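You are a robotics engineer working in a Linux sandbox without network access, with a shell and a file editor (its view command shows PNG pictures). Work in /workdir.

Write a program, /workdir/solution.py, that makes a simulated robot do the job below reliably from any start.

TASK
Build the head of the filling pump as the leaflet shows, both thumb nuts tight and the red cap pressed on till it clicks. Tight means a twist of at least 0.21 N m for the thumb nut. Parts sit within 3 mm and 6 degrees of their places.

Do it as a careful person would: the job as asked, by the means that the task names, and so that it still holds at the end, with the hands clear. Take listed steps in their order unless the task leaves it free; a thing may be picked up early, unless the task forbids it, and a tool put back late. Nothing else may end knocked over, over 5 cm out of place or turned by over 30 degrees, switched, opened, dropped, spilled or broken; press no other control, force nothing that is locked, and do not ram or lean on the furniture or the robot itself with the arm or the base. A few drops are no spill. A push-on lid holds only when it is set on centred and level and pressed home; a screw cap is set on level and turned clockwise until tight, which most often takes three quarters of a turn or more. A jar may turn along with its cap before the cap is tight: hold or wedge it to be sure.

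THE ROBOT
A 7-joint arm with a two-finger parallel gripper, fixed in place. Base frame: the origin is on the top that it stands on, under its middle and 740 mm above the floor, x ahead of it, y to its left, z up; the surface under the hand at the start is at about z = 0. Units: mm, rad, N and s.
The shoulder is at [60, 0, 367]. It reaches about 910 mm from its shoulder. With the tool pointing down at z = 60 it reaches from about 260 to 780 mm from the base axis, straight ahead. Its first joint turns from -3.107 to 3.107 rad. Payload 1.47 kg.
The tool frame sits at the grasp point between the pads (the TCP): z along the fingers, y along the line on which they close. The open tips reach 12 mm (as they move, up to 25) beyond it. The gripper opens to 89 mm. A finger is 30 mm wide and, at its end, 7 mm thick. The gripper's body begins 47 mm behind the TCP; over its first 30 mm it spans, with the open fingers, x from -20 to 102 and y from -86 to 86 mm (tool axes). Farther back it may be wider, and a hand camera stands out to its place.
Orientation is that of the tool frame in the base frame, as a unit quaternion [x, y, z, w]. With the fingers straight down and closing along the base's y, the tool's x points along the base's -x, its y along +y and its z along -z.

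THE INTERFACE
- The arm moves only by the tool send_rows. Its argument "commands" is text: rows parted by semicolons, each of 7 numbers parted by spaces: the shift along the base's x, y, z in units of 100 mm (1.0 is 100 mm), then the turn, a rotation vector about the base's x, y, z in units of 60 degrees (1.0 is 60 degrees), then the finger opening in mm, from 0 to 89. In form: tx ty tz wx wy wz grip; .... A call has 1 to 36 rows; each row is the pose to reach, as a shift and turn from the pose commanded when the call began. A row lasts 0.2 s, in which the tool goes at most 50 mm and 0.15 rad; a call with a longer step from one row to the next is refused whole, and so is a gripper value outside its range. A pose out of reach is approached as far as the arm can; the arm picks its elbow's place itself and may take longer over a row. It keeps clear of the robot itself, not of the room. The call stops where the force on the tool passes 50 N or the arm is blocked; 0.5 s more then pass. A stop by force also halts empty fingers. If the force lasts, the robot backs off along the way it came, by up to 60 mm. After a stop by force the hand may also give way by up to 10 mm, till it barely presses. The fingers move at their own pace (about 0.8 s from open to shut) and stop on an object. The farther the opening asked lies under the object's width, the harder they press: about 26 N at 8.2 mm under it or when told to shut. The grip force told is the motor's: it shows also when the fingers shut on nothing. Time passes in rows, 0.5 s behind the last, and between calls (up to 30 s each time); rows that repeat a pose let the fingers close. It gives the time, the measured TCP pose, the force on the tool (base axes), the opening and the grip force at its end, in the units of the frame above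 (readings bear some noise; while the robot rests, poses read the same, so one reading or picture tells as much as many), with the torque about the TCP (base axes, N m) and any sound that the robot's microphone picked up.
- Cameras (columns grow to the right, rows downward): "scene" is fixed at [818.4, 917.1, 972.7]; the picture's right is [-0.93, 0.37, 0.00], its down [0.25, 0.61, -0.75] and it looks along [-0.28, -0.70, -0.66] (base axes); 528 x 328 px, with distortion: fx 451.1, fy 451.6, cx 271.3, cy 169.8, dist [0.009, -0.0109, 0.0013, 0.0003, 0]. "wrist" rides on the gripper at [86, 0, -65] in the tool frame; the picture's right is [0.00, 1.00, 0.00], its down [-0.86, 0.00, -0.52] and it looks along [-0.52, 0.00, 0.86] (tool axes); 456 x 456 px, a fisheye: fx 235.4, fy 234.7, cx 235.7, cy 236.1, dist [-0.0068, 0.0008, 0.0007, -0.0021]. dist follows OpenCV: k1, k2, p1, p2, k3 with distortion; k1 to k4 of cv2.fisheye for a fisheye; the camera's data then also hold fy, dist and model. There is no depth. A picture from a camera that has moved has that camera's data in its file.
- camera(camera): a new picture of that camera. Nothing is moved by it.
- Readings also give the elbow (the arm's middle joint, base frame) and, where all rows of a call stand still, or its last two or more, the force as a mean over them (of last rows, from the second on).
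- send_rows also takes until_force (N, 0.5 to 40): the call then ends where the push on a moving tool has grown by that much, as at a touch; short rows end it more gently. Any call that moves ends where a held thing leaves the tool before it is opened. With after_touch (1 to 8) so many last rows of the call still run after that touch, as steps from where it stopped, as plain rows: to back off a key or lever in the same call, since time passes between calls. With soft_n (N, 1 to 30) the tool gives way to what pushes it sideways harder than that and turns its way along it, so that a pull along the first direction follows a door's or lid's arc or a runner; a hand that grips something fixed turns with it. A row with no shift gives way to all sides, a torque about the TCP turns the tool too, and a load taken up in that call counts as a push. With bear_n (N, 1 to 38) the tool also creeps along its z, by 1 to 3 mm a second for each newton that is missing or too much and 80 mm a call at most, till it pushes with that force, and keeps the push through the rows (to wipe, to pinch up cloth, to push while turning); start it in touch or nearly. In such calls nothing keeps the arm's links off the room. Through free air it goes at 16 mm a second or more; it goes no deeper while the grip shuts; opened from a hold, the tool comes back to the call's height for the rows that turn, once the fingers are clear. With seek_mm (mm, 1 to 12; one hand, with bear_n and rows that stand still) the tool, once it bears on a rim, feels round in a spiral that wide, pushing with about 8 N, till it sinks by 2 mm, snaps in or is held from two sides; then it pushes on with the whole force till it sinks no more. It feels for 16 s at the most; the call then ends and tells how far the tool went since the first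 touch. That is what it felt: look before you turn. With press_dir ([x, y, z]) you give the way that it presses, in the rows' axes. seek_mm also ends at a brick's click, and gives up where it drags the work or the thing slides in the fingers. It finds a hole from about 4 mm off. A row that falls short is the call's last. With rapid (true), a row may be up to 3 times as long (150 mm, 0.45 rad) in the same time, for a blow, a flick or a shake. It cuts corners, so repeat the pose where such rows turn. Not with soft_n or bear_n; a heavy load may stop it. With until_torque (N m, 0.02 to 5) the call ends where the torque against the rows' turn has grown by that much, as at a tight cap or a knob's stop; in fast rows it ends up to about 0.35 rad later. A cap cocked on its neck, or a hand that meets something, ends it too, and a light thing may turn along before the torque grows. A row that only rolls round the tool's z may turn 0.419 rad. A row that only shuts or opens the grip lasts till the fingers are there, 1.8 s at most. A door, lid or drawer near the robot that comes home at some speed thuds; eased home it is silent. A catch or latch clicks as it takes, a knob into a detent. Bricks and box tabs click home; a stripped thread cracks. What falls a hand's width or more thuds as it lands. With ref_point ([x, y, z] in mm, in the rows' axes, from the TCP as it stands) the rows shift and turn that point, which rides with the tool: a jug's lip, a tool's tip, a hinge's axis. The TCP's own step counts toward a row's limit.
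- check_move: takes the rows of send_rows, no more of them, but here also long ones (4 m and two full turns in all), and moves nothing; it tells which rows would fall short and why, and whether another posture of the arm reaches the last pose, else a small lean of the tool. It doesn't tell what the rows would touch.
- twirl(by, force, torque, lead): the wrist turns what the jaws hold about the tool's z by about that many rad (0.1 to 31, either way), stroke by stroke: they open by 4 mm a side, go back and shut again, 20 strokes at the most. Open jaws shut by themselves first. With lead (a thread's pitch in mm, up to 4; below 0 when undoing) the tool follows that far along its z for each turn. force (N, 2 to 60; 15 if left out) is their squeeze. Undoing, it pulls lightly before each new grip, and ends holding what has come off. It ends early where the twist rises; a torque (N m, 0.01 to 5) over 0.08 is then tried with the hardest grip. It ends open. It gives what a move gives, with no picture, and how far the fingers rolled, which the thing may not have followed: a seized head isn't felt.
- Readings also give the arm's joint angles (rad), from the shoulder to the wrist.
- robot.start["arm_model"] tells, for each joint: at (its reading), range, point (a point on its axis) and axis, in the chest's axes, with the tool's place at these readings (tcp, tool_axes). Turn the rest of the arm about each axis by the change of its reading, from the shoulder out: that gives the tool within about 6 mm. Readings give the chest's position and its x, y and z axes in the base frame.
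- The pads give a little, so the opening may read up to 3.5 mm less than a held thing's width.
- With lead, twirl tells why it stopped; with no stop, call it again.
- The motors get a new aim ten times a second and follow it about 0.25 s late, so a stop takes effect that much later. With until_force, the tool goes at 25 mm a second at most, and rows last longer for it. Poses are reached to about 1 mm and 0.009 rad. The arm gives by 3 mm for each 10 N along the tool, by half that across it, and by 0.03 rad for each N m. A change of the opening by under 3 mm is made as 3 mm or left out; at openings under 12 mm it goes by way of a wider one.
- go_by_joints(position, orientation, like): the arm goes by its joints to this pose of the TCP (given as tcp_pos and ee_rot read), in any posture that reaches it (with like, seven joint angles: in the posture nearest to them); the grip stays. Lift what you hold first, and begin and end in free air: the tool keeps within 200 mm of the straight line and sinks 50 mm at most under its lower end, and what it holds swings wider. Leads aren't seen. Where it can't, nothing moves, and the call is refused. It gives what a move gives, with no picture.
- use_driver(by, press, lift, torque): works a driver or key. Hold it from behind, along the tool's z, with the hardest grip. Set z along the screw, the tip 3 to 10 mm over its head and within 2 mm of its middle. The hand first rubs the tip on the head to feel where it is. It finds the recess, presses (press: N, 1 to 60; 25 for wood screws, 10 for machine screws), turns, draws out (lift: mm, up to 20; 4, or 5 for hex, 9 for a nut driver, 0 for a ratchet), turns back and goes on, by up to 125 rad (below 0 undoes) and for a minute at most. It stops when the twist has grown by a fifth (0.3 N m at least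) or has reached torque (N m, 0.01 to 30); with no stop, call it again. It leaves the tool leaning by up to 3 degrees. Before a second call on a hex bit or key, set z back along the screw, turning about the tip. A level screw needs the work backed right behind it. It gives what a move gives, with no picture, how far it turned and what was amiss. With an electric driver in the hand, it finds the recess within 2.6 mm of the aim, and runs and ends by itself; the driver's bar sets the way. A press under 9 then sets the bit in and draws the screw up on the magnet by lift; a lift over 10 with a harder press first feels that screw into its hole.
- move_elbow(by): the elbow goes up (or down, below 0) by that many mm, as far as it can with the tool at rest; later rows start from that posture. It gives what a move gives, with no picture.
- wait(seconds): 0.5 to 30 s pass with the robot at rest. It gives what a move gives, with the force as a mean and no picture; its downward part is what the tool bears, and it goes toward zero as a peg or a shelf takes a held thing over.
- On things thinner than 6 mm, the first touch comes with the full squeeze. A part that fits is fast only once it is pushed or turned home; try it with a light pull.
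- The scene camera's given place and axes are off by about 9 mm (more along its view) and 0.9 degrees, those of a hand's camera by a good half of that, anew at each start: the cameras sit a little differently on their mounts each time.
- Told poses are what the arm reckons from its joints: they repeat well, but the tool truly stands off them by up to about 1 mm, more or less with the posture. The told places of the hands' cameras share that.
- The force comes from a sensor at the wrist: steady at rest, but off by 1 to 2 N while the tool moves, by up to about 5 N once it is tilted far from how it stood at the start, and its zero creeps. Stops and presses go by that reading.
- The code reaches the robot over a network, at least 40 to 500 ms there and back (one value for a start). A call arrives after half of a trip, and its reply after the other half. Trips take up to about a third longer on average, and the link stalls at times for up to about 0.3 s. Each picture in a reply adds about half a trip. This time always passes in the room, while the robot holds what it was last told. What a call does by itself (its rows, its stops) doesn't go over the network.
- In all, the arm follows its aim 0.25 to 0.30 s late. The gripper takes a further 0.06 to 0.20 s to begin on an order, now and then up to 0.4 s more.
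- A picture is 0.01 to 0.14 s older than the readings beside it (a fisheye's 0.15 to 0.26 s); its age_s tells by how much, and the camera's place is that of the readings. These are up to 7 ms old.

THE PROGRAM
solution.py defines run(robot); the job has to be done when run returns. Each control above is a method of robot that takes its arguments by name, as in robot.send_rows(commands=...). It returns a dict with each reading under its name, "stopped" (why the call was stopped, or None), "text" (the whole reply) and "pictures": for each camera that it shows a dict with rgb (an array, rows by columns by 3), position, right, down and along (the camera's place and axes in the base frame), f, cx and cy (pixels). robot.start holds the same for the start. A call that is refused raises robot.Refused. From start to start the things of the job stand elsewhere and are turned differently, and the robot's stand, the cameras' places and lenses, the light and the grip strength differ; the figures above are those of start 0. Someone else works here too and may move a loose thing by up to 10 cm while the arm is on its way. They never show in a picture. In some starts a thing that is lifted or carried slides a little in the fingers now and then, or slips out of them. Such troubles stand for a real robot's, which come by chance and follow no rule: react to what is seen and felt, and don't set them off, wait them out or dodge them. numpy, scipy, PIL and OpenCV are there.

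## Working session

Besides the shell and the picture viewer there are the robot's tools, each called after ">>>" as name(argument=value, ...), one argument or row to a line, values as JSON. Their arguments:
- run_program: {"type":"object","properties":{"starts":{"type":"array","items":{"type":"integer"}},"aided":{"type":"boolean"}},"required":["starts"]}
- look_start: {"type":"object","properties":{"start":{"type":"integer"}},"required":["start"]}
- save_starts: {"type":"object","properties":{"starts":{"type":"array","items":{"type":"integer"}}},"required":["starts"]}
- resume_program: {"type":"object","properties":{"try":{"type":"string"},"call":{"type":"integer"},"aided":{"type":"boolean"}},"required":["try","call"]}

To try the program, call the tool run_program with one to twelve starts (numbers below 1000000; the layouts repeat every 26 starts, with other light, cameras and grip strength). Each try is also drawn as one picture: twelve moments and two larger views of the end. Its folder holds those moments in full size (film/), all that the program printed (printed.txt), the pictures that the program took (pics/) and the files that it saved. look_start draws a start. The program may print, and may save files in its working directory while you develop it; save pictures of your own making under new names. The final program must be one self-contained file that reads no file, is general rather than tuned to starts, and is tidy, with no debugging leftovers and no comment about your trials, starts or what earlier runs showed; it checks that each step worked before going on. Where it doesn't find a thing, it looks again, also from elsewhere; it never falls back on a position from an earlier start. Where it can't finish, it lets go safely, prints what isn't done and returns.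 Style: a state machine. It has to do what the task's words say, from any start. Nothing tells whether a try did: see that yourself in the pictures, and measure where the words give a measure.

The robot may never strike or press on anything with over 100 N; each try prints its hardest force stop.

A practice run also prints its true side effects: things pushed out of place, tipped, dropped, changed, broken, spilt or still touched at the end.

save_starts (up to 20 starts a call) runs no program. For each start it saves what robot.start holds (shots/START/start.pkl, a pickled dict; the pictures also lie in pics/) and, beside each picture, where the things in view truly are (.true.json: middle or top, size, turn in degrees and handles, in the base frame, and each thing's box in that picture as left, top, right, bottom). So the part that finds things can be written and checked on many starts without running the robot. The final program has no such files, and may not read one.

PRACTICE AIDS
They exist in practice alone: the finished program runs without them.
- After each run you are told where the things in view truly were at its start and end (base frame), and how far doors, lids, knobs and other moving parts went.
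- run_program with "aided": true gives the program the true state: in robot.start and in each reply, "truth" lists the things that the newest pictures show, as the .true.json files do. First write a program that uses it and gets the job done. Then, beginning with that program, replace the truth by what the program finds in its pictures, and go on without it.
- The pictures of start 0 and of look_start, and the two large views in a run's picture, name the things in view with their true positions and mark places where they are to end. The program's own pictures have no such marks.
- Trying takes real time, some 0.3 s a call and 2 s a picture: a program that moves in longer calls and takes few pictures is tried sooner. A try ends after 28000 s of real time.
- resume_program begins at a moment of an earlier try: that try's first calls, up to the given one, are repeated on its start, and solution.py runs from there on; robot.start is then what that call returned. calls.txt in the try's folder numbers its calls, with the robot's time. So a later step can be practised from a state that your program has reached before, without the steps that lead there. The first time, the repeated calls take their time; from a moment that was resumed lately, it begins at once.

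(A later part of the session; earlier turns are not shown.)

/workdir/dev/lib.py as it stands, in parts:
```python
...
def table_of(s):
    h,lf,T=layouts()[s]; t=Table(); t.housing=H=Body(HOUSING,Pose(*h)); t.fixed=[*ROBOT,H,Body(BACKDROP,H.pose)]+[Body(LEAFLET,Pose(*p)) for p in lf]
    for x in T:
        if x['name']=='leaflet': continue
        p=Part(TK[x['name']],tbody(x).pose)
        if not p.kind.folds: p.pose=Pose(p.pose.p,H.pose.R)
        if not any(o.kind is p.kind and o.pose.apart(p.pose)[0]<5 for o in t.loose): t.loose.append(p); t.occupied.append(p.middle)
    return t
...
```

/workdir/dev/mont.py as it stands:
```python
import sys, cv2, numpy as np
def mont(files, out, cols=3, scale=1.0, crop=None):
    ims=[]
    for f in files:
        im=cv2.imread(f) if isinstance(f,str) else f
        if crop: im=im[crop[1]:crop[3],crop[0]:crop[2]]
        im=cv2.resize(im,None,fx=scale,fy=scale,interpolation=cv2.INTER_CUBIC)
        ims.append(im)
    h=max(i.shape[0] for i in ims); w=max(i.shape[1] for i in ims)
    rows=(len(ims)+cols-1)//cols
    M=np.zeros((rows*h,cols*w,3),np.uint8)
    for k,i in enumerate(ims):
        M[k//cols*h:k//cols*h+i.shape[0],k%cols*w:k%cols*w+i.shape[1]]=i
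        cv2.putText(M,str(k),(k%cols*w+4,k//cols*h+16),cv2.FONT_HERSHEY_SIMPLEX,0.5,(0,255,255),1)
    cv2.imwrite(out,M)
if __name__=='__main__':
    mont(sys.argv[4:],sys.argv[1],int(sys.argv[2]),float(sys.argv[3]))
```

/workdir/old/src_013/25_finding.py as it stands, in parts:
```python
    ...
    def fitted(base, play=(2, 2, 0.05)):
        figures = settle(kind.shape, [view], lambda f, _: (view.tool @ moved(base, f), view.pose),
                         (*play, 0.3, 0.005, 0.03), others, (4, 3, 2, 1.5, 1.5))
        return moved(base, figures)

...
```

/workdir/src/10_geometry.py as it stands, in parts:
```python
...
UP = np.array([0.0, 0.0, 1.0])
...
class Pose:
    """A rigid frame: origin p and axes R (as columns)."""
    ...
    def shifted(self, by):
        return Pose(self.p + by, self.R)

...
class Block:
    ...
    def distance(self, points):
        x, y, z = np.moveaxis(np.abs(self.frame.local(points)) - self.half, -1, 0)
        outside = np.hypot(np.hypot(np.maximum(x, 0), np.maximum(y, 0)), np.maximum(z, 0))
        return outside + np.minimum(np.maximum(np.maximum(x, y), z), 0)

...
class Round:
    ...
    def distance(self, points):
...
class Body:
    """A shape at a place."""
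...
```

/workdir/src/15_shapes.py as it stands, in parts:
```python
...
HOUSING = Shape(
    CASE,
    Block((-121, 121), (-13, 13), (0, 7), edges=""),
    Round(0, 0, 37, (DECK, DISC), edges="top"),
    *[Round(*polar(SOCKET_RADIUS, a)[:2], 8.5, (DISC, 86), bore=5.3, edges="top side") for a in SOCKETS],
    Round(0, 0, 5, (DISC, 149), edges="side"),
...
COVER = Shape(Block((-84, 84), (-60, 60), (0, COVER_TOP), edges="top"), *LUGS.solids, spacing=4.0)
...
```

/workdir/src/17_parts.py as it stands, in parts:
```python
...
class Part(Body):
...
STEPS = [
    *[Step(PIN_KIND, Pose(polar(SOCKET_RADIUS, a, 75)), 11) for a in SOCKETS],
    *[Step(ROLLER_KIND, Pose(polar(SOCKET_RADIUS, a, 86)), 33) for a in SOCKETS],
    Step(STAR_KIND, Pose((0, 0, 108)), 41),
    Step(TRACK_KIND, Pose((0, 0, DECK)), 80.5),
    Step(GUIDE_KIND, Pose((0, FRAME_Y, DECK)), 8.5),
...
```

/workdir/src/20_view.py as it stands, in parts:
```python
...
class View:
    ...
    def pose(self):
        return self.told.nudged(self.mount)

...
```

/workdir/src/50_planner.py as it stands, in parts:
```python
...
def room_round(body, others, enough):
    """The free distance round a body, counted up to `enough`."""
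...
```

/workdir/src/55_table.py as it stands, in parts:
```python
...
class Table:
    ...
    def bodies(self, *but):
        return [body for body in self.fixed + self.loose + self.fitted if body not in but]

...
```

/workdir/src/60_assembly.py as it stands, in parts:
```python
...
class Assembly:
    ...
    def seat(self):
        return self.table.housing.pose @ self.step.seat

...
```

```bash
cd /workdir && cat dev/hook.py; cat dev/drops.py; cat dev/t45.py; cat dev/t58.py; cat dev/lib.py
```

```text
# ===== DEV HOOK
import pickle as _pk, time as _tm, traceback as _tb
_LOG=[]; _OUT=[]; _S={'a':None,'state':'','t':0,'calls':0}
def _p(*a):
    _OUT.append('%3d %4.0f '%(_S['calls'],_S['t'])+' '.join(str(x) for x in a))
print=_p
def _f(v,n=1): return '['+' '.join('%.*f'%(n,x) for x in np.ravel(v))+']'
def _pp(P): return (P.p.copy(),P.R.copy()) if P is not None else None
class _R:
    def __init__(s,r): s.r=r; s.start=r.start; s.Refused=r.Refused
    def __getattr__(s,n):
        def call(**k):
            _S['calls']+=1
            try: rep=getattr(s.r,n)(**k)
            except s.r.Refused as e:
                _p('  REFUSED',n,str(e)[:300],'from',_f(_S['a'].arm.joints,2),'to',_f(k.get('like',[]),2)); raise
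            _S['t']=rep.get('time_s',_S['t']); a=_S['a']
            if n=='camera':
                p=dict(rep['pictures']['wrist']); p.update(tcp=a.arm.tool.p.tolist(),quat=Rotation.from_matrix(a.arm.tool.R).as_quat().tolist(),gap=a.arm.gap,truth=rep.get('truth'),
                    note=dict(state=_S['state'],mount=a.arm.mount.copy(),hold=_pp(a.hold),goal=_pp(a.goal),kind=a.part and a.part.kind.name,part=a.part and _pp(a.part.pose),housing=a.table.housing and _pp(a.table.housing.pose),
                    fixed=[_pp(b.pose) for b in a.table.fixed],loose=[(b.kind.name,_pp(b.pose)) for b in a.table.loose],fitted=[(b.kind.name,_pp(b.pose)) for b in a.table.fitted],call=_S['calls']))
                _LOG.append(p); _p('  pic',len(_LOG)-1)
            else:
                opt={x:y for x,y in k.items() if x not in('commands','position','orientation','like')}
                short='approached as far' in rep['text']
                if rep['stopped'] or rep.get('heard') or short or n=='twirl' or 'soft_n' in k or 'bear_n' in k:
                    _p('  ',n,' '.join('%s=%s'%(x[:5],y) for x,y in opt.items()),_f(rep['tcp_pos']),'F',_f(rep['ft_force']),'T',_f(rep['torque'],3),'gap',rep['finger_gap'],rep['finger_force'],(rep['stopped'] or '')[:60 if 'force on the tool changed' not in (rep['stopped'] or '') else 18],rep.get('heard') or '',('SHORT q '+_f(rep['joint angles'],2)+' '+rep['text'][max(0,rep['text'].find('approached as far')-150):][:320].replace('\n',' ')) if short else '',rep.get('fingers rolled',''))
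                if n=='go_by_joints':
                    d=np.abs(np.array(rep['joint angles'])-k['like']).max()
                    if d>0.15 and abs(k['like'][1])>0.15: _p('   posture off',_f(k['like'],2),_f(rep['joint angles'],2))
            return rep
        return call
def _wrap(name):
    f=getattr(Assembly,name)
    def g(self):
        _S['state']=name; t0=_tm.process_time()
        _p('==',name,len(self.table.fitted),'tcp',_f(self.arm.tool.p,0))
        if name=='approach':
            pl=self.plan; w=[pl.pick.tool]
            _p('  ',self.part.kind.name,_f(self.part.middle),'cost %.2f tilt %.0f'%(pl.cost,np.degrees(np.pi-w[0].lean)),'tips',_f(pl.grip.tool((0,0,fingertip(pl.grip.width)))),'w',pl.grip.width,'ways',len(pl.pick.open_way.frames),len(pl.pick.loaded_way.frames),'q',_f(pl.pick.open_way.joints,2))
        if name in('release','press') and self.hold:
            P=self.arm.tool@self.hold; _p('   ended off goal (housing axes)',self.part.kind.name,_f(self.table.housing.pose.R.T@(P.p-self.goal.p),2),'ang %.1f'%np.degrees(P.apart(self.goal)[1]),'toolx',_f(self.table.housing.pose.R.T@self.arm.tool.R[:,0]))
        r=f(self)
        if name=='measure': _p('   housing',_f(self.table.housing.pose.p,2),'%.2f'%np.degrees(self.table.housing.pose.yaw),'mount',_f(self.arm.mount[:3],2),_f(self.arm.mount[3:]*1000)); _p('   loose',[(p.kind.name,_f(p.middle[:2],0)) for p in self.table.loose])
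        if _tm.process_time()-t0>8: _p('   cpu %.0f'%(_tm.process_time()-t0))
        return r
    setattr(Assembly,name,g)
for _n in _STATES: _wrap(_n)
_fih=fit_in_hand
def fit_in_hand(kind,hold,view,*a):
    r=h=_fih(kind,hold,view,*a); m=kind.shape.middle
    tr=[t for t in (_LOG[-1]['truth'] or []) if np.linalg.norm(np.array(t['centre'])-view.tool(h(m)))<40 and t['size'][2]<200]
    tr.sort(key=lambda t:np.linalg.norm(np.array(t['centre'])-view.tool(h(m))))
    _p('   hold',kind.name,'d',_f(h(m)-hold(m),2),_f(np.degrees(Rotation.from_matrix(h.R@hold.R.T).as_rotvec())),'s %.2f'%support(Body(kind.shape,view.tool@h),[view],*a)[0],*[('true-est',_f(view.tool.local(t['centre'])-h(m)),'tilt',t['tilt']) for t in tr[:1]])
    return r
_sb=Assembly.setback
def _setback(self,reason,state):
    if isinstance(reason,Exception) and not isinstance(reason,Stuck): _p('CRASH',_tb.format_exc())
    return _sb(self,reason,state)
Assembly.setback=_setback
_his=Assembly.height_in_seat
def _his2(self,expected):
    n=len(_LOG); r=_his(self,expected); m=self.seat(self.step.kind.shape.middle)
    tr=sorted([t for c in _LOG[n:] for t in c['truth'] or [] if t['name']==_TN[self.step.kind.name]],key=lambda t:np.linalg.norm(t['centre']-m))
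    _p('   seat',len(_LOG)-n,'views h',r if r is None else round(r,1),*[('true',_f(t['centre']-m),t['tilt']) for t in tr[:1]])
    return r
Assembly.height_in_seat=_his2
_TN={'roller pin':'roller pin','roller':'pump roller','rotor star':'rotor star','curved track':'curved track','tube guide':'tube guide','cover':'pump cover','thumb nut':'thumb nut','red cap':'shaft cap','pin block':'pin block'}
_sg=Table.sight_around
def _sightings(self,views,spot):
    F=sorted(_sg(self,views,spot),key=lambda x:-x[0])
    T=[t for c in _LOG[-len(views):] for t in c['truth'] or []]
    new=lambda t,k: t['name']==_TN[k.name] and all(np.linalg.norm(b.middle-t['centre'])>(13 if k is STAR_KIND else 8) for b in self.loose+self.fitted if b.kind is k)
    def off(p):
        lean=np.degrees(p.pose.lean)
        return min([(round(np.linalg.norm(p.middle-t['centre'])),round(min(abs(lean-t['tilt']),abs(180-lean-t['tilt']) if p.kind.reversible else 999))) for t in T if new(t,p.kind)],default='-')
    ok=[(b,p) for b,p in F if room_round(p,self.bodies(self.holder(p)),1.0)>-2.5]
    _p('   spot',_f(spot,0),'sight',' | '.join('%s %.2f %s l%.0f off %s'%(p.kind.name[-5:],b,_f(p.middle,0),np.degrees(p.pose.lean),off(p)) for b,p in ok[:3]))
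    _p('   truth',*{(t['name'][-5:],tuple(t['centre']),t['tilt']) for t in T for k in self.wanted() if new(t,k)})
    return F
Table.sight_around=_sightings
_fol=Table.follow
def _follow(self,part,views,*n):
    b=part.pose; r=_fol(self,part,views,*n)
    if r is False or part is _S['a'].part: _p('   follow',part.kind.name,r,_f(part.middle,0),_f(part.pose.p-b.p),'s %.2f'%support(part,views,self.bodies(part))[0])
    return r
Table.follow=_follow
_add=Table.add
def _add2(self,part,views):
    _p('   add',part.kind.name,_f(part.middle,0),'zaxis',_f(part.pose.R[:,2]),'b %.2f'%belief(part,views,self.bodies())); _add(self,part,views)
Table.add=_add2
def run(robot):
    import builtins
    t0=_tm.time()
    try:
        a=Assembly(_R(robot)); _S['a']=a; a.run()
    except Exception:
        _p('CRASH',_tb.format_exc())
    finally:
        _pk.dump(_LOG,open('log.pkl','wb')); open('trace.txt','w').write('\n'.join(_OUT)+'\n')
        sb=[l[18:70] for l in _OUT if 'Setback' in l]
        builtins.print(_OUT[-1][-300:],'| real %.0f cpu %.0f'%(_tm.time()-t0,_tm.process_time()),'| setbacks',len(sb))

# ===== DEV: induced drops
_rng=None; _D={'plan':{}}
_PD={'roller pin':0.27,'roller':0.27,'rotor star':0.35,'curved track':0.3,'tube guide':0.35,'cover':0.3,'thumb nut':0.35,'red cap':0.5}
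def _due(phase):
    global _rng
    a=_S['a']
    if _rng is None:
        _rng=np.random.default_rng(int(a.views[0].rgb.sum()))
        for i,s in enumerate(STEPS):
            if _rng.random()<_PD[s.kind.name]: _D['plan'][i]=_rng.choice(['grasp','carry','insert'],p=[0.35,0.45,0.2])
    i=len(a.table.fitted)
    if a.hold is not None and a.part.kind is a.step.kind and _S['state']==phase and _D['plan'].get(i)==phase:
        del _D['plan'][i]; return True
def _drop():
    a=_S['a']; _p('   DROP',a.part.kind.name,_S['state'],_f((a.arm.tool@a.hold).p,0)); w=a.plan.grip.width
    a.arm.fingers(w+4); a.arm.fingers(w+4); a.arm.shift(3*UP,1.0); a.arm.fingers(w-10)
_sw=Arm.swing
def _swing(self,joints):
    if _due('carry'):
        _sw(self,self.joints+_rng.uniform(0.3,0.9)*(joints-self.joints)); _drop(); return True
    return _sw(self,joints)
Arm.swing=_swing
_mv=Arm.move
def _move(self,target,step=15.0,**o):
    if _due('grasp') or _due('insert'):
        _mv(self,between(self.tool,target,_rng.uniform(0.25,1.0)),step,**o); _drop()
        if _S['state']=='insert': return False
    return _mv(self,target,step,**o)
Arm.move=_move
LONGEST_SEARCH=12
# saves every inspection of the given runs as dev/insp/START_FIRSTPIC.pkl
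import sys,pickle,glob
for f in sorted(glob.glob('runs/%s_start*/log.pkl'%sys.argv[1])):
    L=pickle.load(open(f,'rb')); s=f.split('start')[1].split('/')[0]; T=open(f[:-7]+'trace.txt').read().splitlines(); g=None
    for l in T:
        w=l.split()
        if '==' in w:
            if g: pickle.dump([L[i] for i in g],open('dev/insp/%s_%03d.pkl'%(s,g[0]),'wb'))
            g=[] if w[3]=='inspect' else None
        elif len(w)>2 and w[2]=='pic' and g is not None: g.append(int(w[3]))
# whole finder on saved inspections; saves the table state with the found part for planner tests
exec(open('dev/t51.py').read().split("if __name__")[0])
for n in sys.argv[1:]:
    V,a,spot,T=insp(n); t=a.table; t0=time.time()
    near=[np.array(x['centre'],float) for x in T if np.linalg.norm((x['centre']-spot)[:2])<220]
    if near: spot=min(near,key=lambda c:np.linalg.norm(c-spot))+(5,5,0)
    S=t.sight_around(V,spot); new=t.take_stock(S,V,spot); best={id(p):max(c for c,q in S if q is p) for _,p in S}
    print(n,'%.0fs'%(time.time()-t0),*['ADD %s %.2f d%.0f/%.0f'%(p.kind.name[-5:],best.get(id(p),0),*off(p,T)) for p in new],'|',*['%s %.2f %s'%(k.name[-5:],c,s.round()) for c,k,s in t.hints[:3]],flush=True)
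    pickle.dump([(p.kind.name,p.pose.p,p.pose.R) for p in new],open(f'dev/hyp/{n}.add','wb'))
import sys,pickle,glob,time; sys.path.insert(0,'dev')
exec(compile(''.join(open(f).read()+'\n\n' for f in sorted(glob.glob('src/*.py'))),'solution','exec'))
from mont import mont
np.set_printoptions(precision=2,suppress=True,linewidth=160)
def load(run,mount=None):
    L=pickle.load(open(run+'/log.pkl','rb')); mount=np.zeros(6) if mount is None else mount; out=[]
    for c in L:
        if c.get('model')!='fisheye': continue
        v=View(c,Pose(c['tcp'],Rotation.from_quat(c['quat']).as_matrix()),c['gap'],mount); v.truth=c.get('truth'); v.note=c.get('note'); out.append(v)
    return out
def truth(views):
    T={}
    for v in views:
        for t in v.truth or []: T[(t['name'],tuple(t['centre']))]=t
    return list(T.values())
def overlay(v,bodies,zoom=3,pad=14,others=(),crop=True,r=1):
    uv=np.concatenate([v.pixels(b.pose(v.outline(b,others)[:,0])) for b in bodies])
    if not len(uv): uv=np.concatenate([v.pixels(b.pose(b.shape.wire)) for b in bodies])
    lo=np.clip(uv.min(0)-pad,0,440).astype(int); hi=np.clip(uv.max(0)+pad,lo+8,456).astype(int)
    if not crop: lo=np.array([0,0]); hi=np.array([456,456])
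    im=cv2.resize(v.rgb[lo[1]:hi[1],lo[0]:hi[0],::-1].astype(np.uint8),None,fx=zoom,fy=zoom,interpolation=cv2.INTER_CUBIC)
    for p in (uv-lo+0.5)*zoom-0.5: cv2.circle(im,(int(round(p[0])),int(round(p[1]))),r,(0,255,255),-1)
    return im
TSH={'roller pin':(PIN,0,4),'pump roller':(ROLLER,0,0),'rotor star':(STAR,6.5,0),'curved track':(TRACK,-22.5,0),'tube guide':(GUIDE,0,0),'pump cover':(COVER,0,0),'thumb nut':(NUT,0,0),'shaft cap':(CAP,0,0),'pin block':(PIN_BLOCK,0,0),'leaflet':(LEAFLET,0,0)}
def tbody(t):
    sh,dy,z=TSH[t['name']]
    return Body(sh,Pose.flat(*t['centre'][:2],t['foot_top_z'][0],np.radians(t['yaw']))@Pose((0,dy,0)))
def scene(s):
    R=pickle.load(open('dev/h.pkl','rb'))[s]
    V=load(f'runs/011_start{s}',R[2].copy())
    return V,Body(HOUSING,Pose.flat(*R[0][:2],0,R[1])),Body(LEAFLET,Pose.flat(*R[3][:2],0,R[4]))
KN={k.name:k for k in KINDS}
class _Rb:
    class Refused(Exception): pass
    start=pickle.load(open('shots/0/start.pkl','rb'))
def restore(v,joints=None):
    n=v.note; a=Assembly(_Rb); t=a.table; a.arm.mount[:]=n['mount']; v.mount=a.arm.mount
    t.housing=Body(HOUSING,Pose(*n['housing'])); t.fixed=[*ROBOT,t.housing,Body(BACKDROP,t.housing.pose)]+[Body(LEAFLET,Pose(*p)) for p in n['fixed'][3:][-1:]]
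    t.loose=[Part(KN[k],Pose(*p)) for k,p in n['loose']]; t.fitted=[Part(KN[k],Pose(*p)) for k,p in n['fitted']]
    a.arm.tool=v.tool; a.arm.gap=40; a.arm.joints=best_posture(v.tool,a.arm.limits)[0] if joints is None else np.array(joints)
    if n['kind']: a.part=Part(KN[n['kind']],Pose(*n['part']))
    a.hold=n['hold'] and Pose(*n['hold'])
    return a
TK={'roller pin':PIN_KIND,'pump roller':ROLLER_KIND,'rotor star':STAR_KIND,'curved track':TRACK_KIND,'tube guide':GUIDE_KIND,'pump cover':COVER_KIND,'thumb nut':NUT_KIND,'shaft cap':CAP_KIND,'pin block':BLOCK_KIND}
def layouts():
    import os
    D=pickle.load(open('dev/layouts.pkl','rb')) if os.path.exists('dev/layouts.pkl') else {}
    if len(D)==26: return D
    for f in sorted(glob.glob('runs/*/log.pkl')):
        s=int(f.split('start')[1].split('/')[0]); run=f[:-8]
        if s%26 in D or int(f[5:8])<11: continue
        if f[5:8]=='011': V,H,Lf=scene(s); D[s%26]=((H.pose.p,H.pose.R),[(Lf.pose.p,Lf.pose.R)],truth(V)); continue
        V=load(run); n=[v for v in V if v.note['housing'] and v.note['state'] not in('survey','measure')]
        if n and V[0].truth: D[s%26]=(n[0].note['housing'],n[0].note['fixed'][3:],truth(V[:9]))
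    pickle.dump(D,open('dev/layouts.pkl','wb')); return D

def mkview(c):
    v=View(c,Pose(c['tcp'],Rotation.from_quat(c['quat']).as_matrix()),c['gap'],c['note']['mount']); v.truth=c.get('truth'); v.note=c['note']; return v
def bodies_of(n):
    H=Body(HOUSING,Pose(*n['housing']))
    return [*ROBOT,H]+[Body(LEAFLET,Pose(*p)) for p in n['fixed'][3:][-1:]]+[Part(KN[k],Pose(*p)) for k,p in n['loose']+n['fitted']]
TN={v.name:k for k,v in TK.items()}
def true_middle(v,kind,near,reach=25):
    ts=[t for t in v.truth or [] if t['name']==TN[kind.name]]
    if not ts: return None
    ps=[tbody(t).pose(kind.shape.middle) if t['tilt']<5 else np.array(t['centre']) for t in ts]
    p=min(ps,key=lambda p:np.linalg.norm(p-near))
    return p if np.linalg.norm(p-near)<reach else None
def table_of(s):
    h,lf,T=layouts()[s]; t=Table(); t.housing=H=Body(HOUSING,Pose(*h)); t.fixed=[*ROBOT,H,Body(BACKDROP,H.pose)]+[Body(LEAFLET,Pose(*p)) for p in lf]
    for x in T:
        if x['name']=='leaflet': continue
        p=Part(TK[x['name']],tbody(x).pose)
        if not p.kind.folds: p.pose=Pose(p.pose.p,H.pose.R)
        if not any(o.kind is p.kind and o.pose.apart(p.pose)[0]<5 for o in t.loose): t.loose.append(p); t.occupied.append(p.middle)
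    return t
def near_part(t,x,y): return min(t.loose,key=lambda p:np.linalg.norm(p.middle[:2]-(x,y)))
def topview(bodies,centre,reach=250,scale=1.0):
    n=int(2*reach*scale); im=np.full((n,n,3),255,np.uint8)
    for b in bodies:
        w=b.pose(b.shape.wire); w=w[w[:,2]<260]
        for p in w:
            c=(int(255*min(1,p[2]/150)),0,int(255*(1-min(1,p[2]/150)))) if p[2]>=0 else (0,0,0)
            cv2.circle(im,(int((-(p[1]-centre[1])+reach)*scale),int((-(p[0]-centre[0])+reach)*scale)),0,c,-1)
    return im
def insp(name):
    """views, table, spot, unknown truths of a saved inspection"""
    V=[mkview(c) for c in pickle.load(open('dev/insp/%s.pkl'%name,'rb'))]; a=restore(V[-1]); t=a.table
    for v in V: v.mount=a.arm.mount
    import os; f='dev/hyp/mount%s.pkl'%name.split('_')[0]
    if os.path.exists(f) and int(name.split('_')[0])<128:
        m,p,R=pickle.load(open(f,'rb')); a.arm.mount[:]=m; ch=Pose(p,R)@t.housing.pose.inverse()
        if ch.apart(Pose())[1]<0.1:
            for b in [t.housing]+t.fitted: b.pose=ch@b.pose
    t.pins_in_block=sum(t.holder(p) is not p for p in t.loose) if t.of_kind(BLOCK_KIND) else max(0,3-len(t.fitted))
    t.occupied=[tbody(x).middle for x in layouts()[int(name.split('_')[0])%26][2] if x['name']!='leaflet']
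    A=np.zeros((3,3)); b=np.zeros(3)
    for v in V:
        r=v.told.R@unit([0,-0.25,1]); M=np.eye(3)-np.outer(r,r); A+=M; b+=M@v.told.p
    spot=np.linalg.solve(A+1e-4*np.eye(3),b)
    T={}
    for v in V:
        for x in v.truth or []:
            if x['name'] in TK and t.missing(TK[x['name']])>0 and all(np.linalg.norm(p.middle-x['centre'])>(13 if p.kind is STAR_KIND else 8) for p in t.loose+t.fitted if p.kind is TK[x['name']]):
                T[x['name'],tuple(np.round(np.array(x['centre'])/6))]=x
    return V,a,spot,list(T.values())
def crop(v,point,bodies=(),w=40,size=240,others=()):
    c=v.pixels(np.array(point,float)).astype(int); lo=np.clip(c-[w,w],0,456-2*w); z=size/2/w
    im=cv2.resize(v.rgb[lo[1]:lo[1]+2*w,lo[0]:lo[0]+2*w,::-1].astype(np.uint8),None,fx=z,fy=z,interpolation=cv2.INTER_CUBIC)
    for b in bodies:
        for q in (v.pixels(b.pose(v.outline(b,others)[:,0]))-lo+0.5)*z-0.5: cv2.circle(im,(int(round(q[0])),int(round(q[1]))),0,(0,255,255),-1)
    return im
```

```bash
cd /workdir && grep -A24 "CRASH" runs/020_start144/trace.txt | cut -c1-200 | sed -n 14,26p; cat src/20_view.py
```

```text
  File "solution.py", line 886, in search_fallen
    found = sorted((pair for spot in spots for pair in orient(kind, views, spot)), key=lambda pair: -pair[0])
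  File "solution.py", line 886, in <genexpr>
    found = sorted((pair for spot in spots for pair in orient(kind, views, spot)), key=lambda pair: -pair[0])
                                                       ~~~~~~^^^^^^^^^^^^^^^^^^^
  File "solution.py", line 854, in orient
    pixels, normals = view.trace(edges[spread(0, len(edges), 60).astype(int)], pose)
                                 ~~~~~^^^^^^^^^^^^^^^^^^^^^^^^^^^^^^^^^^^^^^^
IndexError: index 0 is out of bounds for axis 0 with size 0

394  845 Setback: index 0 is out of bounds for axis 0 with size 0
394  845 == recover 7 tcp [-134 -306 98]
--
# ---------------------------------------------------------------- pictures

def gradient_of(image):
    return np.stack([cv2.Sobel(image, cv2.CV_32F, *order, scale=0.125) for order in ((1, 0), (0, 1))], -1)


def edge_field(gradient, usable):
    """Edges as complex numbers: the angle is twice the gradient's, the length nears 1 on a clear edge."""
    tensor = ((gradient[..., 0] + 1j * gradient[..., 1]) ** 2).mean(-1)
    grain = np.median(np.abs(tensor[usable])) if usable.any() else 0.0
    return (tensor / (np.abs(tensor) + 4 + 8 * grain)).astype(np.complex64)


def facing(normals):
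    """The factors that turn the edge field into its accord with these normals."""
    return (normals[..., 0] - 1j * normals[..., 1]) ** 2


class View:
    """One picture of the hand's camera. Its frame is the told one, corrected by the camera's true mounting."""

    def __init__(self, picture, tool, gap, mount):
        self.rgb = picture["rgb"].astype(np.float32)
        self.focal = np.array([picture["f"], picture.get("fy", picture["f"])])
        self.middle = np.array([picture["cx"], picture["cy"]])
        self.size = np.array(self.rgb.shape[1::-1])
        self.dist = picture["dist"]
        axes = np.stack([picture["right"], picture["down"], picture["along"]], 1)
        self.told = Pose(picture["position"], Rotation.from_matrix(axes).as_matrix())
        self.tool, self.mount = tool, mount
        self.hand = Body(hand_at(round(gap), camera=False), tool)
        self.smooth = cv2.GaussianBlur(np.sqrt(self.rgb + 4) * 22, (0, 0), 0.6)
        self.open_part = np.zeros(self.rgb.shape[:2], bool)
        self.open_part[self.size[1] // 7:self.size[1] * 4 // 7, self.size[0] // 7:self.size[0] * 6 // 7] = True
        self.edges = self.novel = edge_field(gradient_of(self.smooth), self.open_part)
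        self.ground = np.median(self.rgb[self.open_part], axis=0)

    @property
    def pose(self):
        return self.told.nudged(self.mount)

    def red_pixels(self):
        red, green, blue = cv2.split(np.log(cv2.resize(self.rgb, None, fx=2, fy=2) / self.ground + 0.02))
        return np.argwhere(cv2.medianBlur(red + blue - 2 * green, 5) > 0.33)[:, ::-1] / 2 - 0.25

    def pixels(self, points, pose=None):
        x, y, z = np.moveaxis((pose or self.pose).local(points), -1, 0)
        r = np.maximum(np.hypot(x, y), 1e-9)
        angle = np.minimum(np.arctan2(r, z), 1.5)
        scale = angle * np.polyval([*self.dist[3::-1], 1], angle * angle) / r
        return np.stack([x * scale, y * scale], -1) * self.focal + self.middle

    def sees(self, points, bodies=()):
        pixels, eye = self.pixels(points), self.pose.p
        seen = ((pixels > 3) & (pixels < self.size - 4)).all(-1)
        seen &= np.linalg.norm(pixels - self.middle, axis=-1) < 0.52 * self.size[0]
        for body in [self.hand, *bodies]:
            seen &= ~body.hides(points, eye)
        return seen

    @staticmethod
    def sample(image, pixels):
        layers = np.atleast_3d(image).view(np.float32)
        flat = pixels.astype(np.float32).reshape(-1, 2)
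        padded = np.pad(flat, ((0, 512 - len(flat) % 512), (0, 0))).reshape(-1, 512, 2)
        values = cv2.remap(layers, padded, None, cv2.INTER_LINEAR).reshape(-1, layers.shape[2])[:len(flat)]
        return values.view(image.dtype).reshape(*pixels.shape[:-1], *image.shape[2:])

    def find_edges(self, pixels, normals, reach):
        """Along each normal: the offset of the likeliest edge, and its strength."""
        offsets = np.arange(-reach - 1, reach + 1.01, 0.5)
        profile = self.sample(self.smooth, pixels[:, None] + normals[:, None] * offsets[:, None])
        slope = np.sqrt(((profile[:, 2:] - profile[:, :-2]) ** 2).mean(-1))
        inner = slope[:, 1:-1]
        peak = (inner >= slope[:, :-2]) & (inner > slope[:, 2:])
        weight = np.exp(-0.5 * (offsets[2:-2] / (0.6 * reach)) ** 2)
        best = np.argmax(peak * np.sqrt(inner) * weight, 1)
        rows = np.arange(len(best))
        a, b, c = (slope[rows, best + i] for i in range(3))
        shift = 0.25 * (a - c) / np.minimum(a - 2 * b + c, -1e-6)
        return offsets[best + 2] + np.clip(shift, -0.25, 0.25), b * peak[rows, best]

    def outline(self, body, others=()):
        """The body's edges, in its own frame, that this picture should show."""
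        edges = body.shape.edges(body.pose.local(self.pose.p))
        return edges[self.sees(body.pose(edges[:, 0]), others)]

    def shows(self, body, others):
        """Whether enough of the body is in sight, and near and steeply enough, to tell where on its level it is."""
        ray, whole = self.pose.p - body.middle, len(body.shape.edges(body.pose.local(self.pose.p)))
        return ray @ ray < 380 * ray[2] and len(self.outline(body, others)) > 0.4 * whole

    def discount(self, bodies):
        """Keeps as novel only those edges that are no soft shadows and that none of these bodies accounts for."""
        fresh = np.ones_like(self.rgb[..., :1])
        around = [offset for offset in itertools.product(range(-3, 4), repeat=2) if np.hypot(*offset) < 3.7]
        for body in bodies:
            edges = np.concatenate([body.shape.all_edges, body.shape.edges(body.pose.local(self.pose.p))])
            pixels, normals = self.trace(edges[self.sees(body.pose(edges[:, 0]), bodies)], body.pose)
            x, y = np.round(pixels[:, None] + around).astype(int).T
            alike = (self.edges[y, x] * facing(normals)).real > 0.2 * np.abs(self.edges[y, x])
            fresh[y[alike], x[alike]] = 0
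        gradient, fresh = gradient_of(self.smooth), fresh[..., None]
        soft = fresh / (1 + (gradient ** 2).sum((2, 3), keepdims=True) / 200) ** 2
        shading, share = (ndimage.gaussian_filter(image, (3, 3, 0, 0)) for image in (gradient * soft, soft))
        self.novel = edge_field(fresh * (gradient - shading / (share + 0.01)), self.open_part)

    def trace(self, edges, pose, camera=None):
        """Where edges fall in the picture, and their normals there."""
        pixels = self.pixels(pose(edges[:, 0]), camera)
        along = unit(self.pixels(pose(edges[:, 0] + 0.1 * edges[:, 1]), camera) - pixels)
        return pixels, along[:, ::-1] * [-1, 1]

    def accord(self, pixels, normals, field=None):
        """From -1 to 1: how clearly the picture has edges with these normals at these pixels."""
        return (self.sample(self.edges if field is None else field, pixels) * facing(normals)).real

    def agreement(self, body, others=()):
        return self.accord(*self.trace(self.outline(body, others), body.pose))

    def closure(self, body, others):
        """How far the picture has the body's outline on all sides alike, and how much of it lies in sight."""
        whole = len(body.shape.edges(body.pose.local(self.pose.p)))
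        edges = self.outline(body, others)
        pixels, normals = self.trace(edges, body.pose)
        outward = np.sign(((self.pixels(body.pose(edges[:, 0] + edges[:, 2])) - pixels) * normals).sum(1))
        accord = self.accord(pixels, normals, self.novel)
        return (accord.sum() - np.linalg.norm((accord * outward) @ normals)) / whole, len(edges) / whole


def settle(shape, views, frames, play, others, reaches):
    """Fits figures, each free by about its `play`, so that the shape's edges fall on those in the views.

    frames(figures, view) gives the shape's frame and the camera's.
    """
    figures, ones = np.zeros(len(play)), np.eye(len(play))
    outlines = [view.outline(Body(shape, frames(figures, view)[0]), others) for view in views]
    for reach in reaches:
        slopes, offsets, trust = [], [], []
        for view, edges in zip(views, outlines):
            pixels, normals = view.trace(edges, *frames(figures * play, view))
            offset, strength = view.find_edges(pixels, normals, reach)
            moved = [frames((figures + 0.01 * one) * play, view) for one in ones]
            slopes.append(np.stack([100 * ((view.pixels(pose(edges[:, 0]), camera) - pixels) * normals).sum(1)
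                                    for pose, camera in moved], 1))
            offsets.append(offset)
            trust.append(np.clip(strength / 15, 0, 1) ** 2)
        slopes, offsets, trust = map(np.concatenate, (slopes, offsets, trust))
        step = np.zeros(len(play))
        for scale in (reach, reach / 2, reach / 4, reach / 5):
            weights = trust / (1 + ((offsets - slopes @ step) / scale) ** 2)
            step = np.linalg.solve((slopes.T * weights) @ slopes + ones, (slopes.T * weights) @ offsets - figures)
        figures += step
    return figures * play


class Chart:
    """Views laid flat onto level planes over a square of the table, and merged."""

    COARSE = 4

    def __init__(self, views, centre, reach, cell, bodies):
        self.views, self.cell, self.bodies = views, cell, bodies
        self.count = int(2 * reach / cell / self.COARSE + 1)
        self.corner = np.asarray(centre[:2]) - (self.count * self.COARSE - 1) * cell / 2
        self.layers = {}

    def points(self, z=0.0, every=1):
        steps = (np.arange(self.count * self.COARSE // every) * every + (every - 1) / 2) * self.cell
        x, y = np.meshgrid(self.corner[0] + steps, self.corner[1] + steps)
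        return np.dstack([x, y, np.full_like(x, z)])

    def layer(self, z):
        """At this height: the edge field, the colour against the table's, and where any view sees."""
        if z not in self.layers:
            self.layers = {**dict(list(self.layers.items())[-15:]), z: self.lay(z)}
        return self.layers[z]

    def lay(self, z):
        points, size = self.points(z, self.COARSE), (self.count * self.COARSE,) * 2
        edges, colour, total = 0, 0, 1e-6
        for view in self.views:
            ray = view.pose.p - points
            sharpness = view.sees(points, self.bodies) * 300 ** 3 * np.abs(ray[..., 2]) / (ray * ray).sum(-1) ** 2
            weight = cv2.resize(sharpness.astype(np.float32), size)
            pixels = cv2.resize(view.pixels(points).astype(np.float32), size)
            flat = cv2.GaussianBlur(cv2.remap(view.smooth, pixels, None, cv2.INTER_LINEAR), (0, 0), 0.6)
            edges = edges + weight * edge_field(gradient_of(flat), weight > 0)
            colour = colour + weight[..., None] * cv2.remap(view.rgb, pixels, None, cv2.INTER_LINEAR) / view.ground
            total = total + weight
        return ndimage.gaussian_filter(edges / total, 0.6), colour / total[..., None], total > 1e-3

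    def matches(self, shape, rest, period, wanted, count):
        """The best places for the shape, resting so, among the cells that are wanted: (score, frame) pairs."""
        edges = shape.edges(rest.local(1e4 * UP))
        edges = edges[shape.distance(edges[:, 0] - edges[:, 2] + 6 * rest.R[2]) > 0]
        points, tangents = rest(edges[:, 0]), edges[:, 1] @ rest.R.T
        chosen = np.flatnonzero(np.abs(tangents[:, 2]) < 0.9)
        chosen = chosen[spread(0, len(chosen), min(len(chosen), 80)).astype(int)]
        heights, layers = np.unique(4 * np.round(points[chosen, 2] / 4), return_inverse=True)
        places = (points[chosen, 0] + 1j * points[chosen, 1]) / self.cell
        across = -facing(unit(tangents[chosen, :2]))
        border = int(np.abs(places).max() + 2)
        fields = np.pad([self.layer(z)[0] for z in heights], ((0, 0), (border, border), (border, border)))
        rows, columns = np.nonzero(wanted)
        cells = (rows + border) * fields.shape[2] + columns + border
        best, yaws = np.zeros(wanted.shape), np.zeros(wanted.shape)
        for yaw in spread(0, period, period * np.abs(places).max() / 1.5):
            turned = np.round(places * np.exp(1j * yaw))
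            offsets = ((layers * fields.shape[1] + turned.imag) * fields.shape[2] + turned.real).astype(int)
            phases = (across * np.exp(-2j * yaw) / len(across)).astype(np.complex64)
            score = np.concatenate([(fields.ravel()[some[:, None] + offsets] @ phases).real
                                    for some in np.array_split(cells, len(cells) // 4000 + 1)])
            better = score > best[rows, columns]
            best[rows[better], columns[better]], yaws[rows[better], columns[better]] = score[better], yaw
        rows, columns = np.nonzero((best == ndimage.maximum_filter(best, int(16 / self.cell))) & (best > 0.05))
        ranked = sorted(zip(best[rows, columns], rows, columns), reverse=True)[:count]
        return [(score, Pose.flat(*self.corner + self.cell * np.array([column, row]), 0, yaws[row, column]) @ rest)
                for score, row, column in ranked]
```

```bash
cd /workdir && cat src/17_parts.py | head -230; grep -n "def room_round" -A14 src/*.py; grep -n "def lowest" -A6 src/*.py
```

```text
# ---------------------------------------------------------------- the parts

QUARTER = np.pi / 2
PAD_HALF = 15.0
PICK_ROOM = 12.0
RELEASE_ROOM = 8.0

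# Fingers closing along a frame's x on the stretch zs of its z, where the part is that wide; margins: how near
# to the pads' edge that stretch may come, where their middle cannot get to it.
Pinch = collections.namedtuple("Pinch", "frame width zs cost margins", defaults=[0.0, (1.0, 3.5, 5.5, 9.0)])
# The tool's frame in the part's.
Grip = collections.namedtuple("Grip", "tool width cost")


class Kind:
    """A sort of part: how it looks, how it may lie and how it may be held.

    folds: how often it repeats in a full turn, 0 if it is round. tint: the logarithms of its brightness,
    red to green and blue to green against the table's, then how far brightness and hue may stray.
    tumbles: the turns that bring it from upright to its other ways of lying. least_support: how well
    pictures must bear out its edges for it to be there.
    """

    def __init__(self, name, shape, folds, tint, pinches=(), tumbles=(), reversible=False, painted=None,
                 least_support=0.28):
        self.name, self.shape, self.folds, self.tint, self.pinches = name, shape, folds, tint, pinches
        self.reversible, self.painted, self.least_support = reversible, painted or shape, least_support
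        self.height = shape.wire[:, 2].max()
        self.spins = [Pose.flat(0, 0, 0, yaw) for yaw in np.linspace(0, 2 * np.pi, folds or 24, endpoint=False)]
        reverse = Pose(self.height * UP, turn([0, np.pi, 0]))
        self.alike = self.spins + [reverse @ spin for spin in self.spins if reversible]
        self.rests = [self.resting(turn(tumble)) for tumble in [(0, 0, 0), *tumbles]]

    def resting(self, axes):
        points = self.shape.wire @ axes.T
        return Pose(-np.append((points.min(0) + points.max(0))[:2] / 2, points[:, 2].min()), axes)

    def likeness(self, colour):
        red, green, blue = np.moveaxis(np.log(colour + 0.02), -1, 0)
        bright, warm, cold, stray, hue_stray = self.tint
        return np.exp(-0.5 * ((((red + green + blue) / 3 - bright) / stray) ** 2
                              + ((red - green - warm) ** 2 + (blue - green - cold) ** 2) / hue_stray ** 2))

    def attitudes(self):
        """The axes that it may have after a fall: a round part at any slant, another in one of its rests."""
        steepest = 90 if self.reversible else 180
        slants = [turn([angle, 0, 0]) for angle in np.radians(np.arange(0, steepest + 1, 15))]
        attitudes = []
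        for axes in [rest.R for rest in self.rests] if self.folds else slants:
            sweep = 1 / self.folds if self.folds and abs(axes[2, 2]) > 0.9 else 1 if self.folds else np.hypot(*axes[2, :2])
            period = 2 * np.pi * (sweep if self.folds else 1)
            attitudes += [turn(yaw * UP) @ axes for yaw in spread(0, period, sweep * min(1.5 * self.shape.radius, 72))]
        return attitudes

    def grips(self):
        """All ways to put the pads on it, the surest first."""
        grips, steepest = [], 180 if any(rest.R[2, 2] < -0.9 for rest in self.rests) else 90
        for pinch, side, pitch in itertools.product(self.pinches, (0, np.pi) if self.folds else (0,),
                                                    np.radians(np.arange(-steepest, steepest + 1, 10))):
            if pitch and pinch.frame.lean:
                continue
            frame, axes = pinch.frame @ Pose.flat(0, 0, 0, side - QUARTER), turn([0, np.pi - pitch, 0])
            line = spread(*pinch.zs, 2 * np.ptp(pinch.zs))[:, None] * UP
            end, inward = (pinch.zs[0], 1) if abs(pitch) < QUARTER + 0.01 else (pinch.zs[1], -1)
            asides = PAD_HALF * abs(np.cos(pitch)) - np.array(pinch.margins)
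            for aside, inset in itertools.product([0, *asides, *-asides], (-2.0, 2.0, 4.5, 9.0)):
                tips = Pose((aside, 0, end + inward * (inset + PAD_HALF * abs(np.sin(pitch)))), axes)
                x, _, z = tips.local(line).T
                pressed = (np.abs(x) < PAD_HALF - 1) & (z < -0.5) & (z > -28)
                tool = frame @ tips @ Pose(-fingertip(pinch.width) * UP)
                hand = Body(hand_at(round(pinch.width + PICK_ROOM)), tool)
                if pressed.sum() >= 9 and hand.clearance(Body(self.shape), 2.0) > 1:
                    cost = pinch.cost + 20 / min(pressed.sum(), 32) + 0.03 * abs(x[pressed].mean())
                    grips.append(Grip(tool, pinch.width, cost))
        return sorted(grips, key=lambda grip: grip.cost)


class Part(Body):
    def __init__(self, kind, pose):
        super().__init__(kind.shape, pose)
        self.kind = kind

    @property
    def ready(self):
        """Whether it can go straight to its seat; else it must first be stood up and looked at anew."""
        return self.kind.reversible or self.pose.lean < 0.05

    def resembles(self, other, distance, angle):
        """Whether the other lies within this distance and angle of it, turned alike or so that it looks alike."""
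        axes = np.array([self.pose.R @ alike.R for alike in self.kind.alike])
        cosines = (axes * other.pose.R).sum(1)[:, 0 if self.kind.folds else 2:].min(1)
        return np.linalg.norm(self.middle - other.middle) < distance and cosines.max() > np.cos(angle)


def by_ends(length, radius):
    """Pinches on the ends of a round part, for when it lies against something."""
    lying = Pose(length / 2 * UP, turn(ON_SIDE))
    return [Pinch(lying @ Pose.flat(0, 0, 0, side * QUARTER), length, (-radius, radius), 2.0) for side in SIDES]


ON_SIDE, ON_END, OVER, TIPPING = (QUARTER, 0, 0), (0, QUARTER, 0), (np.pi, 0, 0), (-1.15, 0, 0)
BLOCK_KIND = Kind("pin block", PIN_BLOCK, 2, (-0.8, -0.04, 0.06, 0.3, 0.1))
PIN_KIND = Kind("roller pin", PIN, 0, (0.0, -0.02, 0.03, 1.0, 0.08),
                [Pinch(Pose(), 10, (18, 43)), Pinch(Pose(), 10, (31, 43), 0.5, ()), *by_ends(44, 4)],
                [ON_SIDE], reversible=True, least_support=0.17)
ROLLER_KIND = Kind("roller", ROLLER, 0, (0.2, 0.02, -0.05, 0.3, 0.06),
                   [Pinch(Pose(), 26, (0, 22)), *by_ends(22, 12)], [ON_SIDE], reversible=True)
STAR_KIND = Kind("rotor star", STAR, 3, (-0.65, -0.44, 0.47, 0.6, 0.2),
                 [Pinch(Pose(), 24, (8, 18)), Pinch(Pose((0, -SOCKET_RADIUS, 0)), 19.2, (0, 8), 2.0)], [TIPPING, OVER])
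TRACK_KIND = Kind("curved track", TRACK, 1, (-0.85, 0.0, 0.02, 0.35, 0.1),
                  [Pinch(Pose.flat(*polar(49, a), a), 16, (28, 58), 2 * abs(a - QUARTER), ())
                   for a in QUARTER + np.array([0, -0.4, 0.4, -0.8, 0.8])], [ON_SIDE], reversible=True)
GUIDE_KIND = Kind("tube guide", GUIDE, 2, (-0.45, -0.55, -0.36, 0.6, 0.2),
                  [Pinch(Pose.flat(0, 0, 0, QUARTER), 18, (14, 42), 0, ()), Pinch(Pose(), 70, (14, 42), 0.3, (9.0,))],
                  [ON_SIDE, OVER, ON_END])
COVER_KIND = Kind("cover", COVER, 2, (-0.28, 0.44, -0.49, 0.6, 0.2),
                  [Pinch(Pose((0, 41, 0)), 12, (6, 20), 0, ()), Pinch(Pose.flat(0, 41, 0, QUARTER), 28, (6, 20), 0.5, ())],
                  painted=LUGS)
NUT_KIND = Kind("thumb nut", NUT, 0, (0.0, -0.01, 0.03, 1.0, 0.07),
                [Pinch(Pose(), NUT_WIDTH, (6, 16)), *by_ends(16, 8)], [ON_SIDE, OVER])
CAP_KIND = Kind("red cap", CAP, 0, (-0.45, 0.72, -0.04, 0.6, 0.22),
                [Pinch(Pose(), 22, (0, 16.5)), *by_ends(20, 8)], [ON_SIDE, OVER])

KINDS = [BLOCK_KIND, ROLLER_KIND, STAR_KIND, TRACK_KIND, GUIDE_KIND, COVER_KIND, NUT_KIND, CAP_KIND, PIN_KIND]

# The leaflet's steps: a part's seat in the housing's frame, how far above it the part first meets its
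# guides, and how far above it the part comes to rest before it is screwed or pressed home.
Step = collections.namedtuple("Step", "kind seat rim rest", defaults=[0.0])
STEPS = [
    *[Step(PIN_KIND, Pose(polar(SOCKET_RADIUS, a, 75)), 11) for a in SOCKETS],
    *[Step(ROLLER_KIND, Pose(polar(SOCKET_RADIUS, a, 86)), 33) for a in SOCKETS],
    Step(STAR_KIND, Pose((0, 0, 108)), 41),
    Step(TRACK_KIND, Pose((0, 0, DECK)), 80.5),
    Step(GUIDE_KIND, Pose((0, FRAME_Y, DECK)), 8.5),
    Step(COVER_KIND, Pose((0, 0, 128)), 22.5),
    *[Step(NUT_KIND, Pose((x, 0, 134)), 16.5, 7.2) for x in STUDS],
    Step(CAP_KIND, Pose((0, 0, 136)), 13, 10),
]
src/50_planner.py:30:def room_round(body, others, enough):
src/50_planner.py-31-    """The free distance round a body, counted up to `enough`."""
src/50_planner.py-32-    for other in others:
src/50_planner.py-33-        enough = body.clearance(other, enough)
src/50_planner.py-34-        if enough < -3:
src/50_planner.py-35-            break
src/50_planner.py-36-    return enough
src/50_planner.py-37-
src/50_planner.py-38-
src/50_planner.py-39-def ways_out(tool, rise):
src/50_planner.py-40-    """The corners of ways from a tool frame to free air: up, leaning away from the arm, back, or aside first."""
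src/50_planner.py-41-    top, outward = rise * UP, bearing(tool.p)
src/50_planner.py-42-    yield [tool.shifted(top)]
src/50_planner.py-43-    for back in (-40 * tool.R[:, 2], -90 * tool.R[:, 2]):
src/50_planner.py-44-        yield [tool.shifted(back), tool.shifted(back * [1, 1, 0] + top)]
src/50_planner.py:52:def lowest(body):
src/50_planner.py-53-    return (body.shape.wire @ body.pose.R[2]).min() + body.pose.p[2]
src/50_planner.py-54-
src/50_planner.py-55-
src/50_planner.py-56-class Planner:
src/50_planner.py-57-    """Finds postures and ways that keep hand, arm and load clear of these bodies, and off the shunned frames."""
src/50_planner.py-58-
```

```bash
cd /workdir && cat > dev/t90.py <<'E'
exec(open('dev/lib.py').read())
t=table_of(0); t.loose=[]
for i,s in enumerate(STEPS):
    p=Part(s.kind,t.housing.pose@s.seat.shifted(s.rest*UP))
    print(s.kind.name,'%.1f'%room_round(p,t.bodies(),1.0),[(getattr(b,'kind',None) and b.kind.name,round(float(room_round(p,[b],1.0)),1)) for b in t.bodies() if room_round(p,[b],1.0)<-1])
    t.fitted.append(Part(s.kind,t.housing.pose@s.seat))
E
OMP_NUM_THREADS=1 python dev/t90.py
```

```text
roller pin -1.0 []
roller pin -1.0 []
roller pin -1.0 []
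roller 0.0 []
roller 0.0 []
roller 0.0 []
rotor star 0.0 []
curved track 0.0 []
tube guide 0.0 []
cover -2.8 [(None, -2.8)]
thumb nut -0.0 []
thumb nut -0.0 []
red cap -0.0 []
```

```bash
cd /workdir && sed -n '/^DECK/,$p' src/15_shapes.py | head -120; cat > dev/t91.py <<'E'
exec(open('dev/lib.py').read())
c=Body(COVER,Pose((0,0,128))); H=Body(HOUSING)
d=H.distance(c.pose(COVER.wire)); print(np.unique(c.pose(COVER.wire)[d<-0.5].round(),axis=0)[:30])
d=c.distance(HOUSING.wire); print(np.unique(HOUSING.wire[d<-0.5].round(),axis=0)[:30])
E
OMP_NUM_THREADS=1 python dev/t91.py
```

```text
DECK = 70.0
DISC = 76.0
COVER_TOP = 6.0
NUT_WIDTH = 28.5
SIDES = (-1, 1)

CASE = Block((-98.7, 98.7), (-83.6, 83.6), (0, DECK), edges="top")
CASE_CORNERS = np.array([(x, y, 0) for x in (-100, 100) for y in (-85, 85)])
HOUSING = Shape(
    CASE,
    Block((-121, 121), (-13, 13), (0, 7), edges=""),
    Round(0, 0, 37, (DECK, DISC), edges="top"),
    *[Round(*polar(SOCKET_RADIUS, a)[:2], 8.5, (DISC, 86), bore=5.3, edges="top side") for a in SOCKETS],
    Round(0, 0, 5, (DISC, 149), edges="side"),
    *[Round(x, 0, 3.6, (DECK, 150.5), edges="top side") for x in STUDS],
    *[Block((-38.3, 38.3), (FRAME_Y + 9.5 * s, FRAME_Y + 12.5 * s), (DECK, 78.5), edges="top") for s in SIDES],
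    *[Block((35.3 * s, 38.3 * s), (FRAME_Y - 12.5, FRAME_Y + 12.5), (DECK, 78.5), edges="top") for s in SIDES],
    spacing=4.0)
LEAFLET = Shape(Block((-210, 210), (0, 326), (-2, 0), Pose((0, -95.5, 1), turn([0.95, 0, 0])), edges="top"),
                spacing=10.0)
BACKDROP = Shape(Block((-900, 900), (390, 400), (0, 900)))
STAND = Shape(Block((-135, 140), (-130, 215), (75, 100)), Round(0, 40, 120, (0, 75)), Round(-95, 175, 65, (100, 900)))
COLUMN = Shape(Round(60, 0, 88, (100, 430)))
ROBOT = [Body(STAND), Body(COLUMN)]

PIN_HOLES = (-40.0, 0.0, 40.0)
PIN_FOOT = 4.0
PIN_BLOCK = Shape(Block((-60, 60), (-18, 18), (0, 16)), spacing=4.0)
PIN = Shape(Round(0, 0, 5, (1, 43), edges="top side foot streaks"), Round(0, 0, 4, (0, 44), edges="top foot"), spacing=2.0)
ROLLER = Shape(Round(0, 0, 13, (0, 22), bore=5.2))
STAR = Shape(Round(0, 0, 12, (0, 18), bore=5.2),
             *[Round(*polar(SOCKET_RADIUS, a)[:2], 9.6, (0, 8), bore=5.2) for a in SOCKETS],
             *[Block((9, 19), (-6, 6), (0, 8), Pose.flat(0, 0, 0, a), edges="top foot") for a in SOCKETS])
TRACK = Shape(Round(0, 0, 57, (0, 58), bore=43, span=np.pi / 2),
              *[Round(x, 0, 12, (0, 58), bore=4.6) for x in STUDS], spacing=4.0)
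GUIDE = Shape(Block((-35, 35), (-9, 9), (0, 22)), Block((-18.2, 18.2), (-9, 9), (22, 42), edges="top side"),
              *[Block((26 * s, 35 * s), (-9, 9), (22, 42), edges="top side") for s in SIDES])
LUGS = Shape(*[Block((-6, 6), (27 * s, 55 * s), (6, 20)) for s in SIDES])
COVER = Shape(Block((-84, 84), (-60, 60), (0, COVER_TOP), edges="top"), *LUGS.solids, spacing=4.0)
NUT = Shape(Round(0, 0, 14.5, (6, 16), bore=3.6), Round(0, 0, 8, (0, 6), bore=3.6, edges="side foot"))
CAP = Shape(Round(0, 0, 11, (0, 16.5), bore=5.0), Round(0, 0, 8.5, (16.5, 20), edges="top"))


def fingertip(gap):
    """How far the fingertips reach beyond the TCP at an opening."""
    return np.sqrt(55 ** 2 - ((gap - 18) / 2) ** 2) - 30.0


def fingertip_corners(gap):
    return [(x, y * s, fingertip(gap)) for x in (-15.5, 15.5) for y in (gap / 2, gap / 2 + 7) for s in SIDES]


PALM = [Block((-23, 23), (-55, 55), (-78, -46)), Block((-42, 42), (-56, 56), (-165, -76)),
        Block((-62, -34), (-22, 22), (-129, -84)), Block((-49, 49), (-49, 49), (-250, -165))]
CAMERA = [Block((70, 118), (-21, 21), (-111, -62)), Block((37, 104), (-16, 16), (-144, -91))]


@functools.cache
def hand_at(gap, camera=True):
    """The hand in the tool's frame, opened by a whole number of millimetres."""
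    pad, tip = gap / 2, fingertip(gap)
    steps = ((15.5, 7, tip - 10, tip), (16, 14, tip - 42, tip - 10), (15, 28, tip - 54, tip - 42),
             (15, 41, tip - 66, tip - 54), (15, min(52, 88 - pad), -95, tip - 66))
    fingers = [Block((-x, x), (pad * s, (pad + thick) * s), zs) for x, thick, *zs in steps for s in SIDES]
    return Shape(*fingers, *PALM, *CAMERA * camera)
[]
[[-70.   0. 133.]
 [-68.  -3. 133.]
 [-68.   3. 133.]
 [-64.  -3. 133.]
 [-64.   3. 133.]
 [-62.   0. 133.]
 [ -5.   0. 131.]
 [ -3.  -4. 131.]
 [ -2.   4. 131.]
 [  2.  -4. 131.]
 [  2.   4. 131.]
 [  5.   0. 131.]
 [ 62.   0. 133.]
 [ 64.  -3. 133.]
 [ 64.   3. 133.]
 [ 68.  -3. 133.]
 [ 68.   3. 133.]
 [ 70.   0. 133.]]
```

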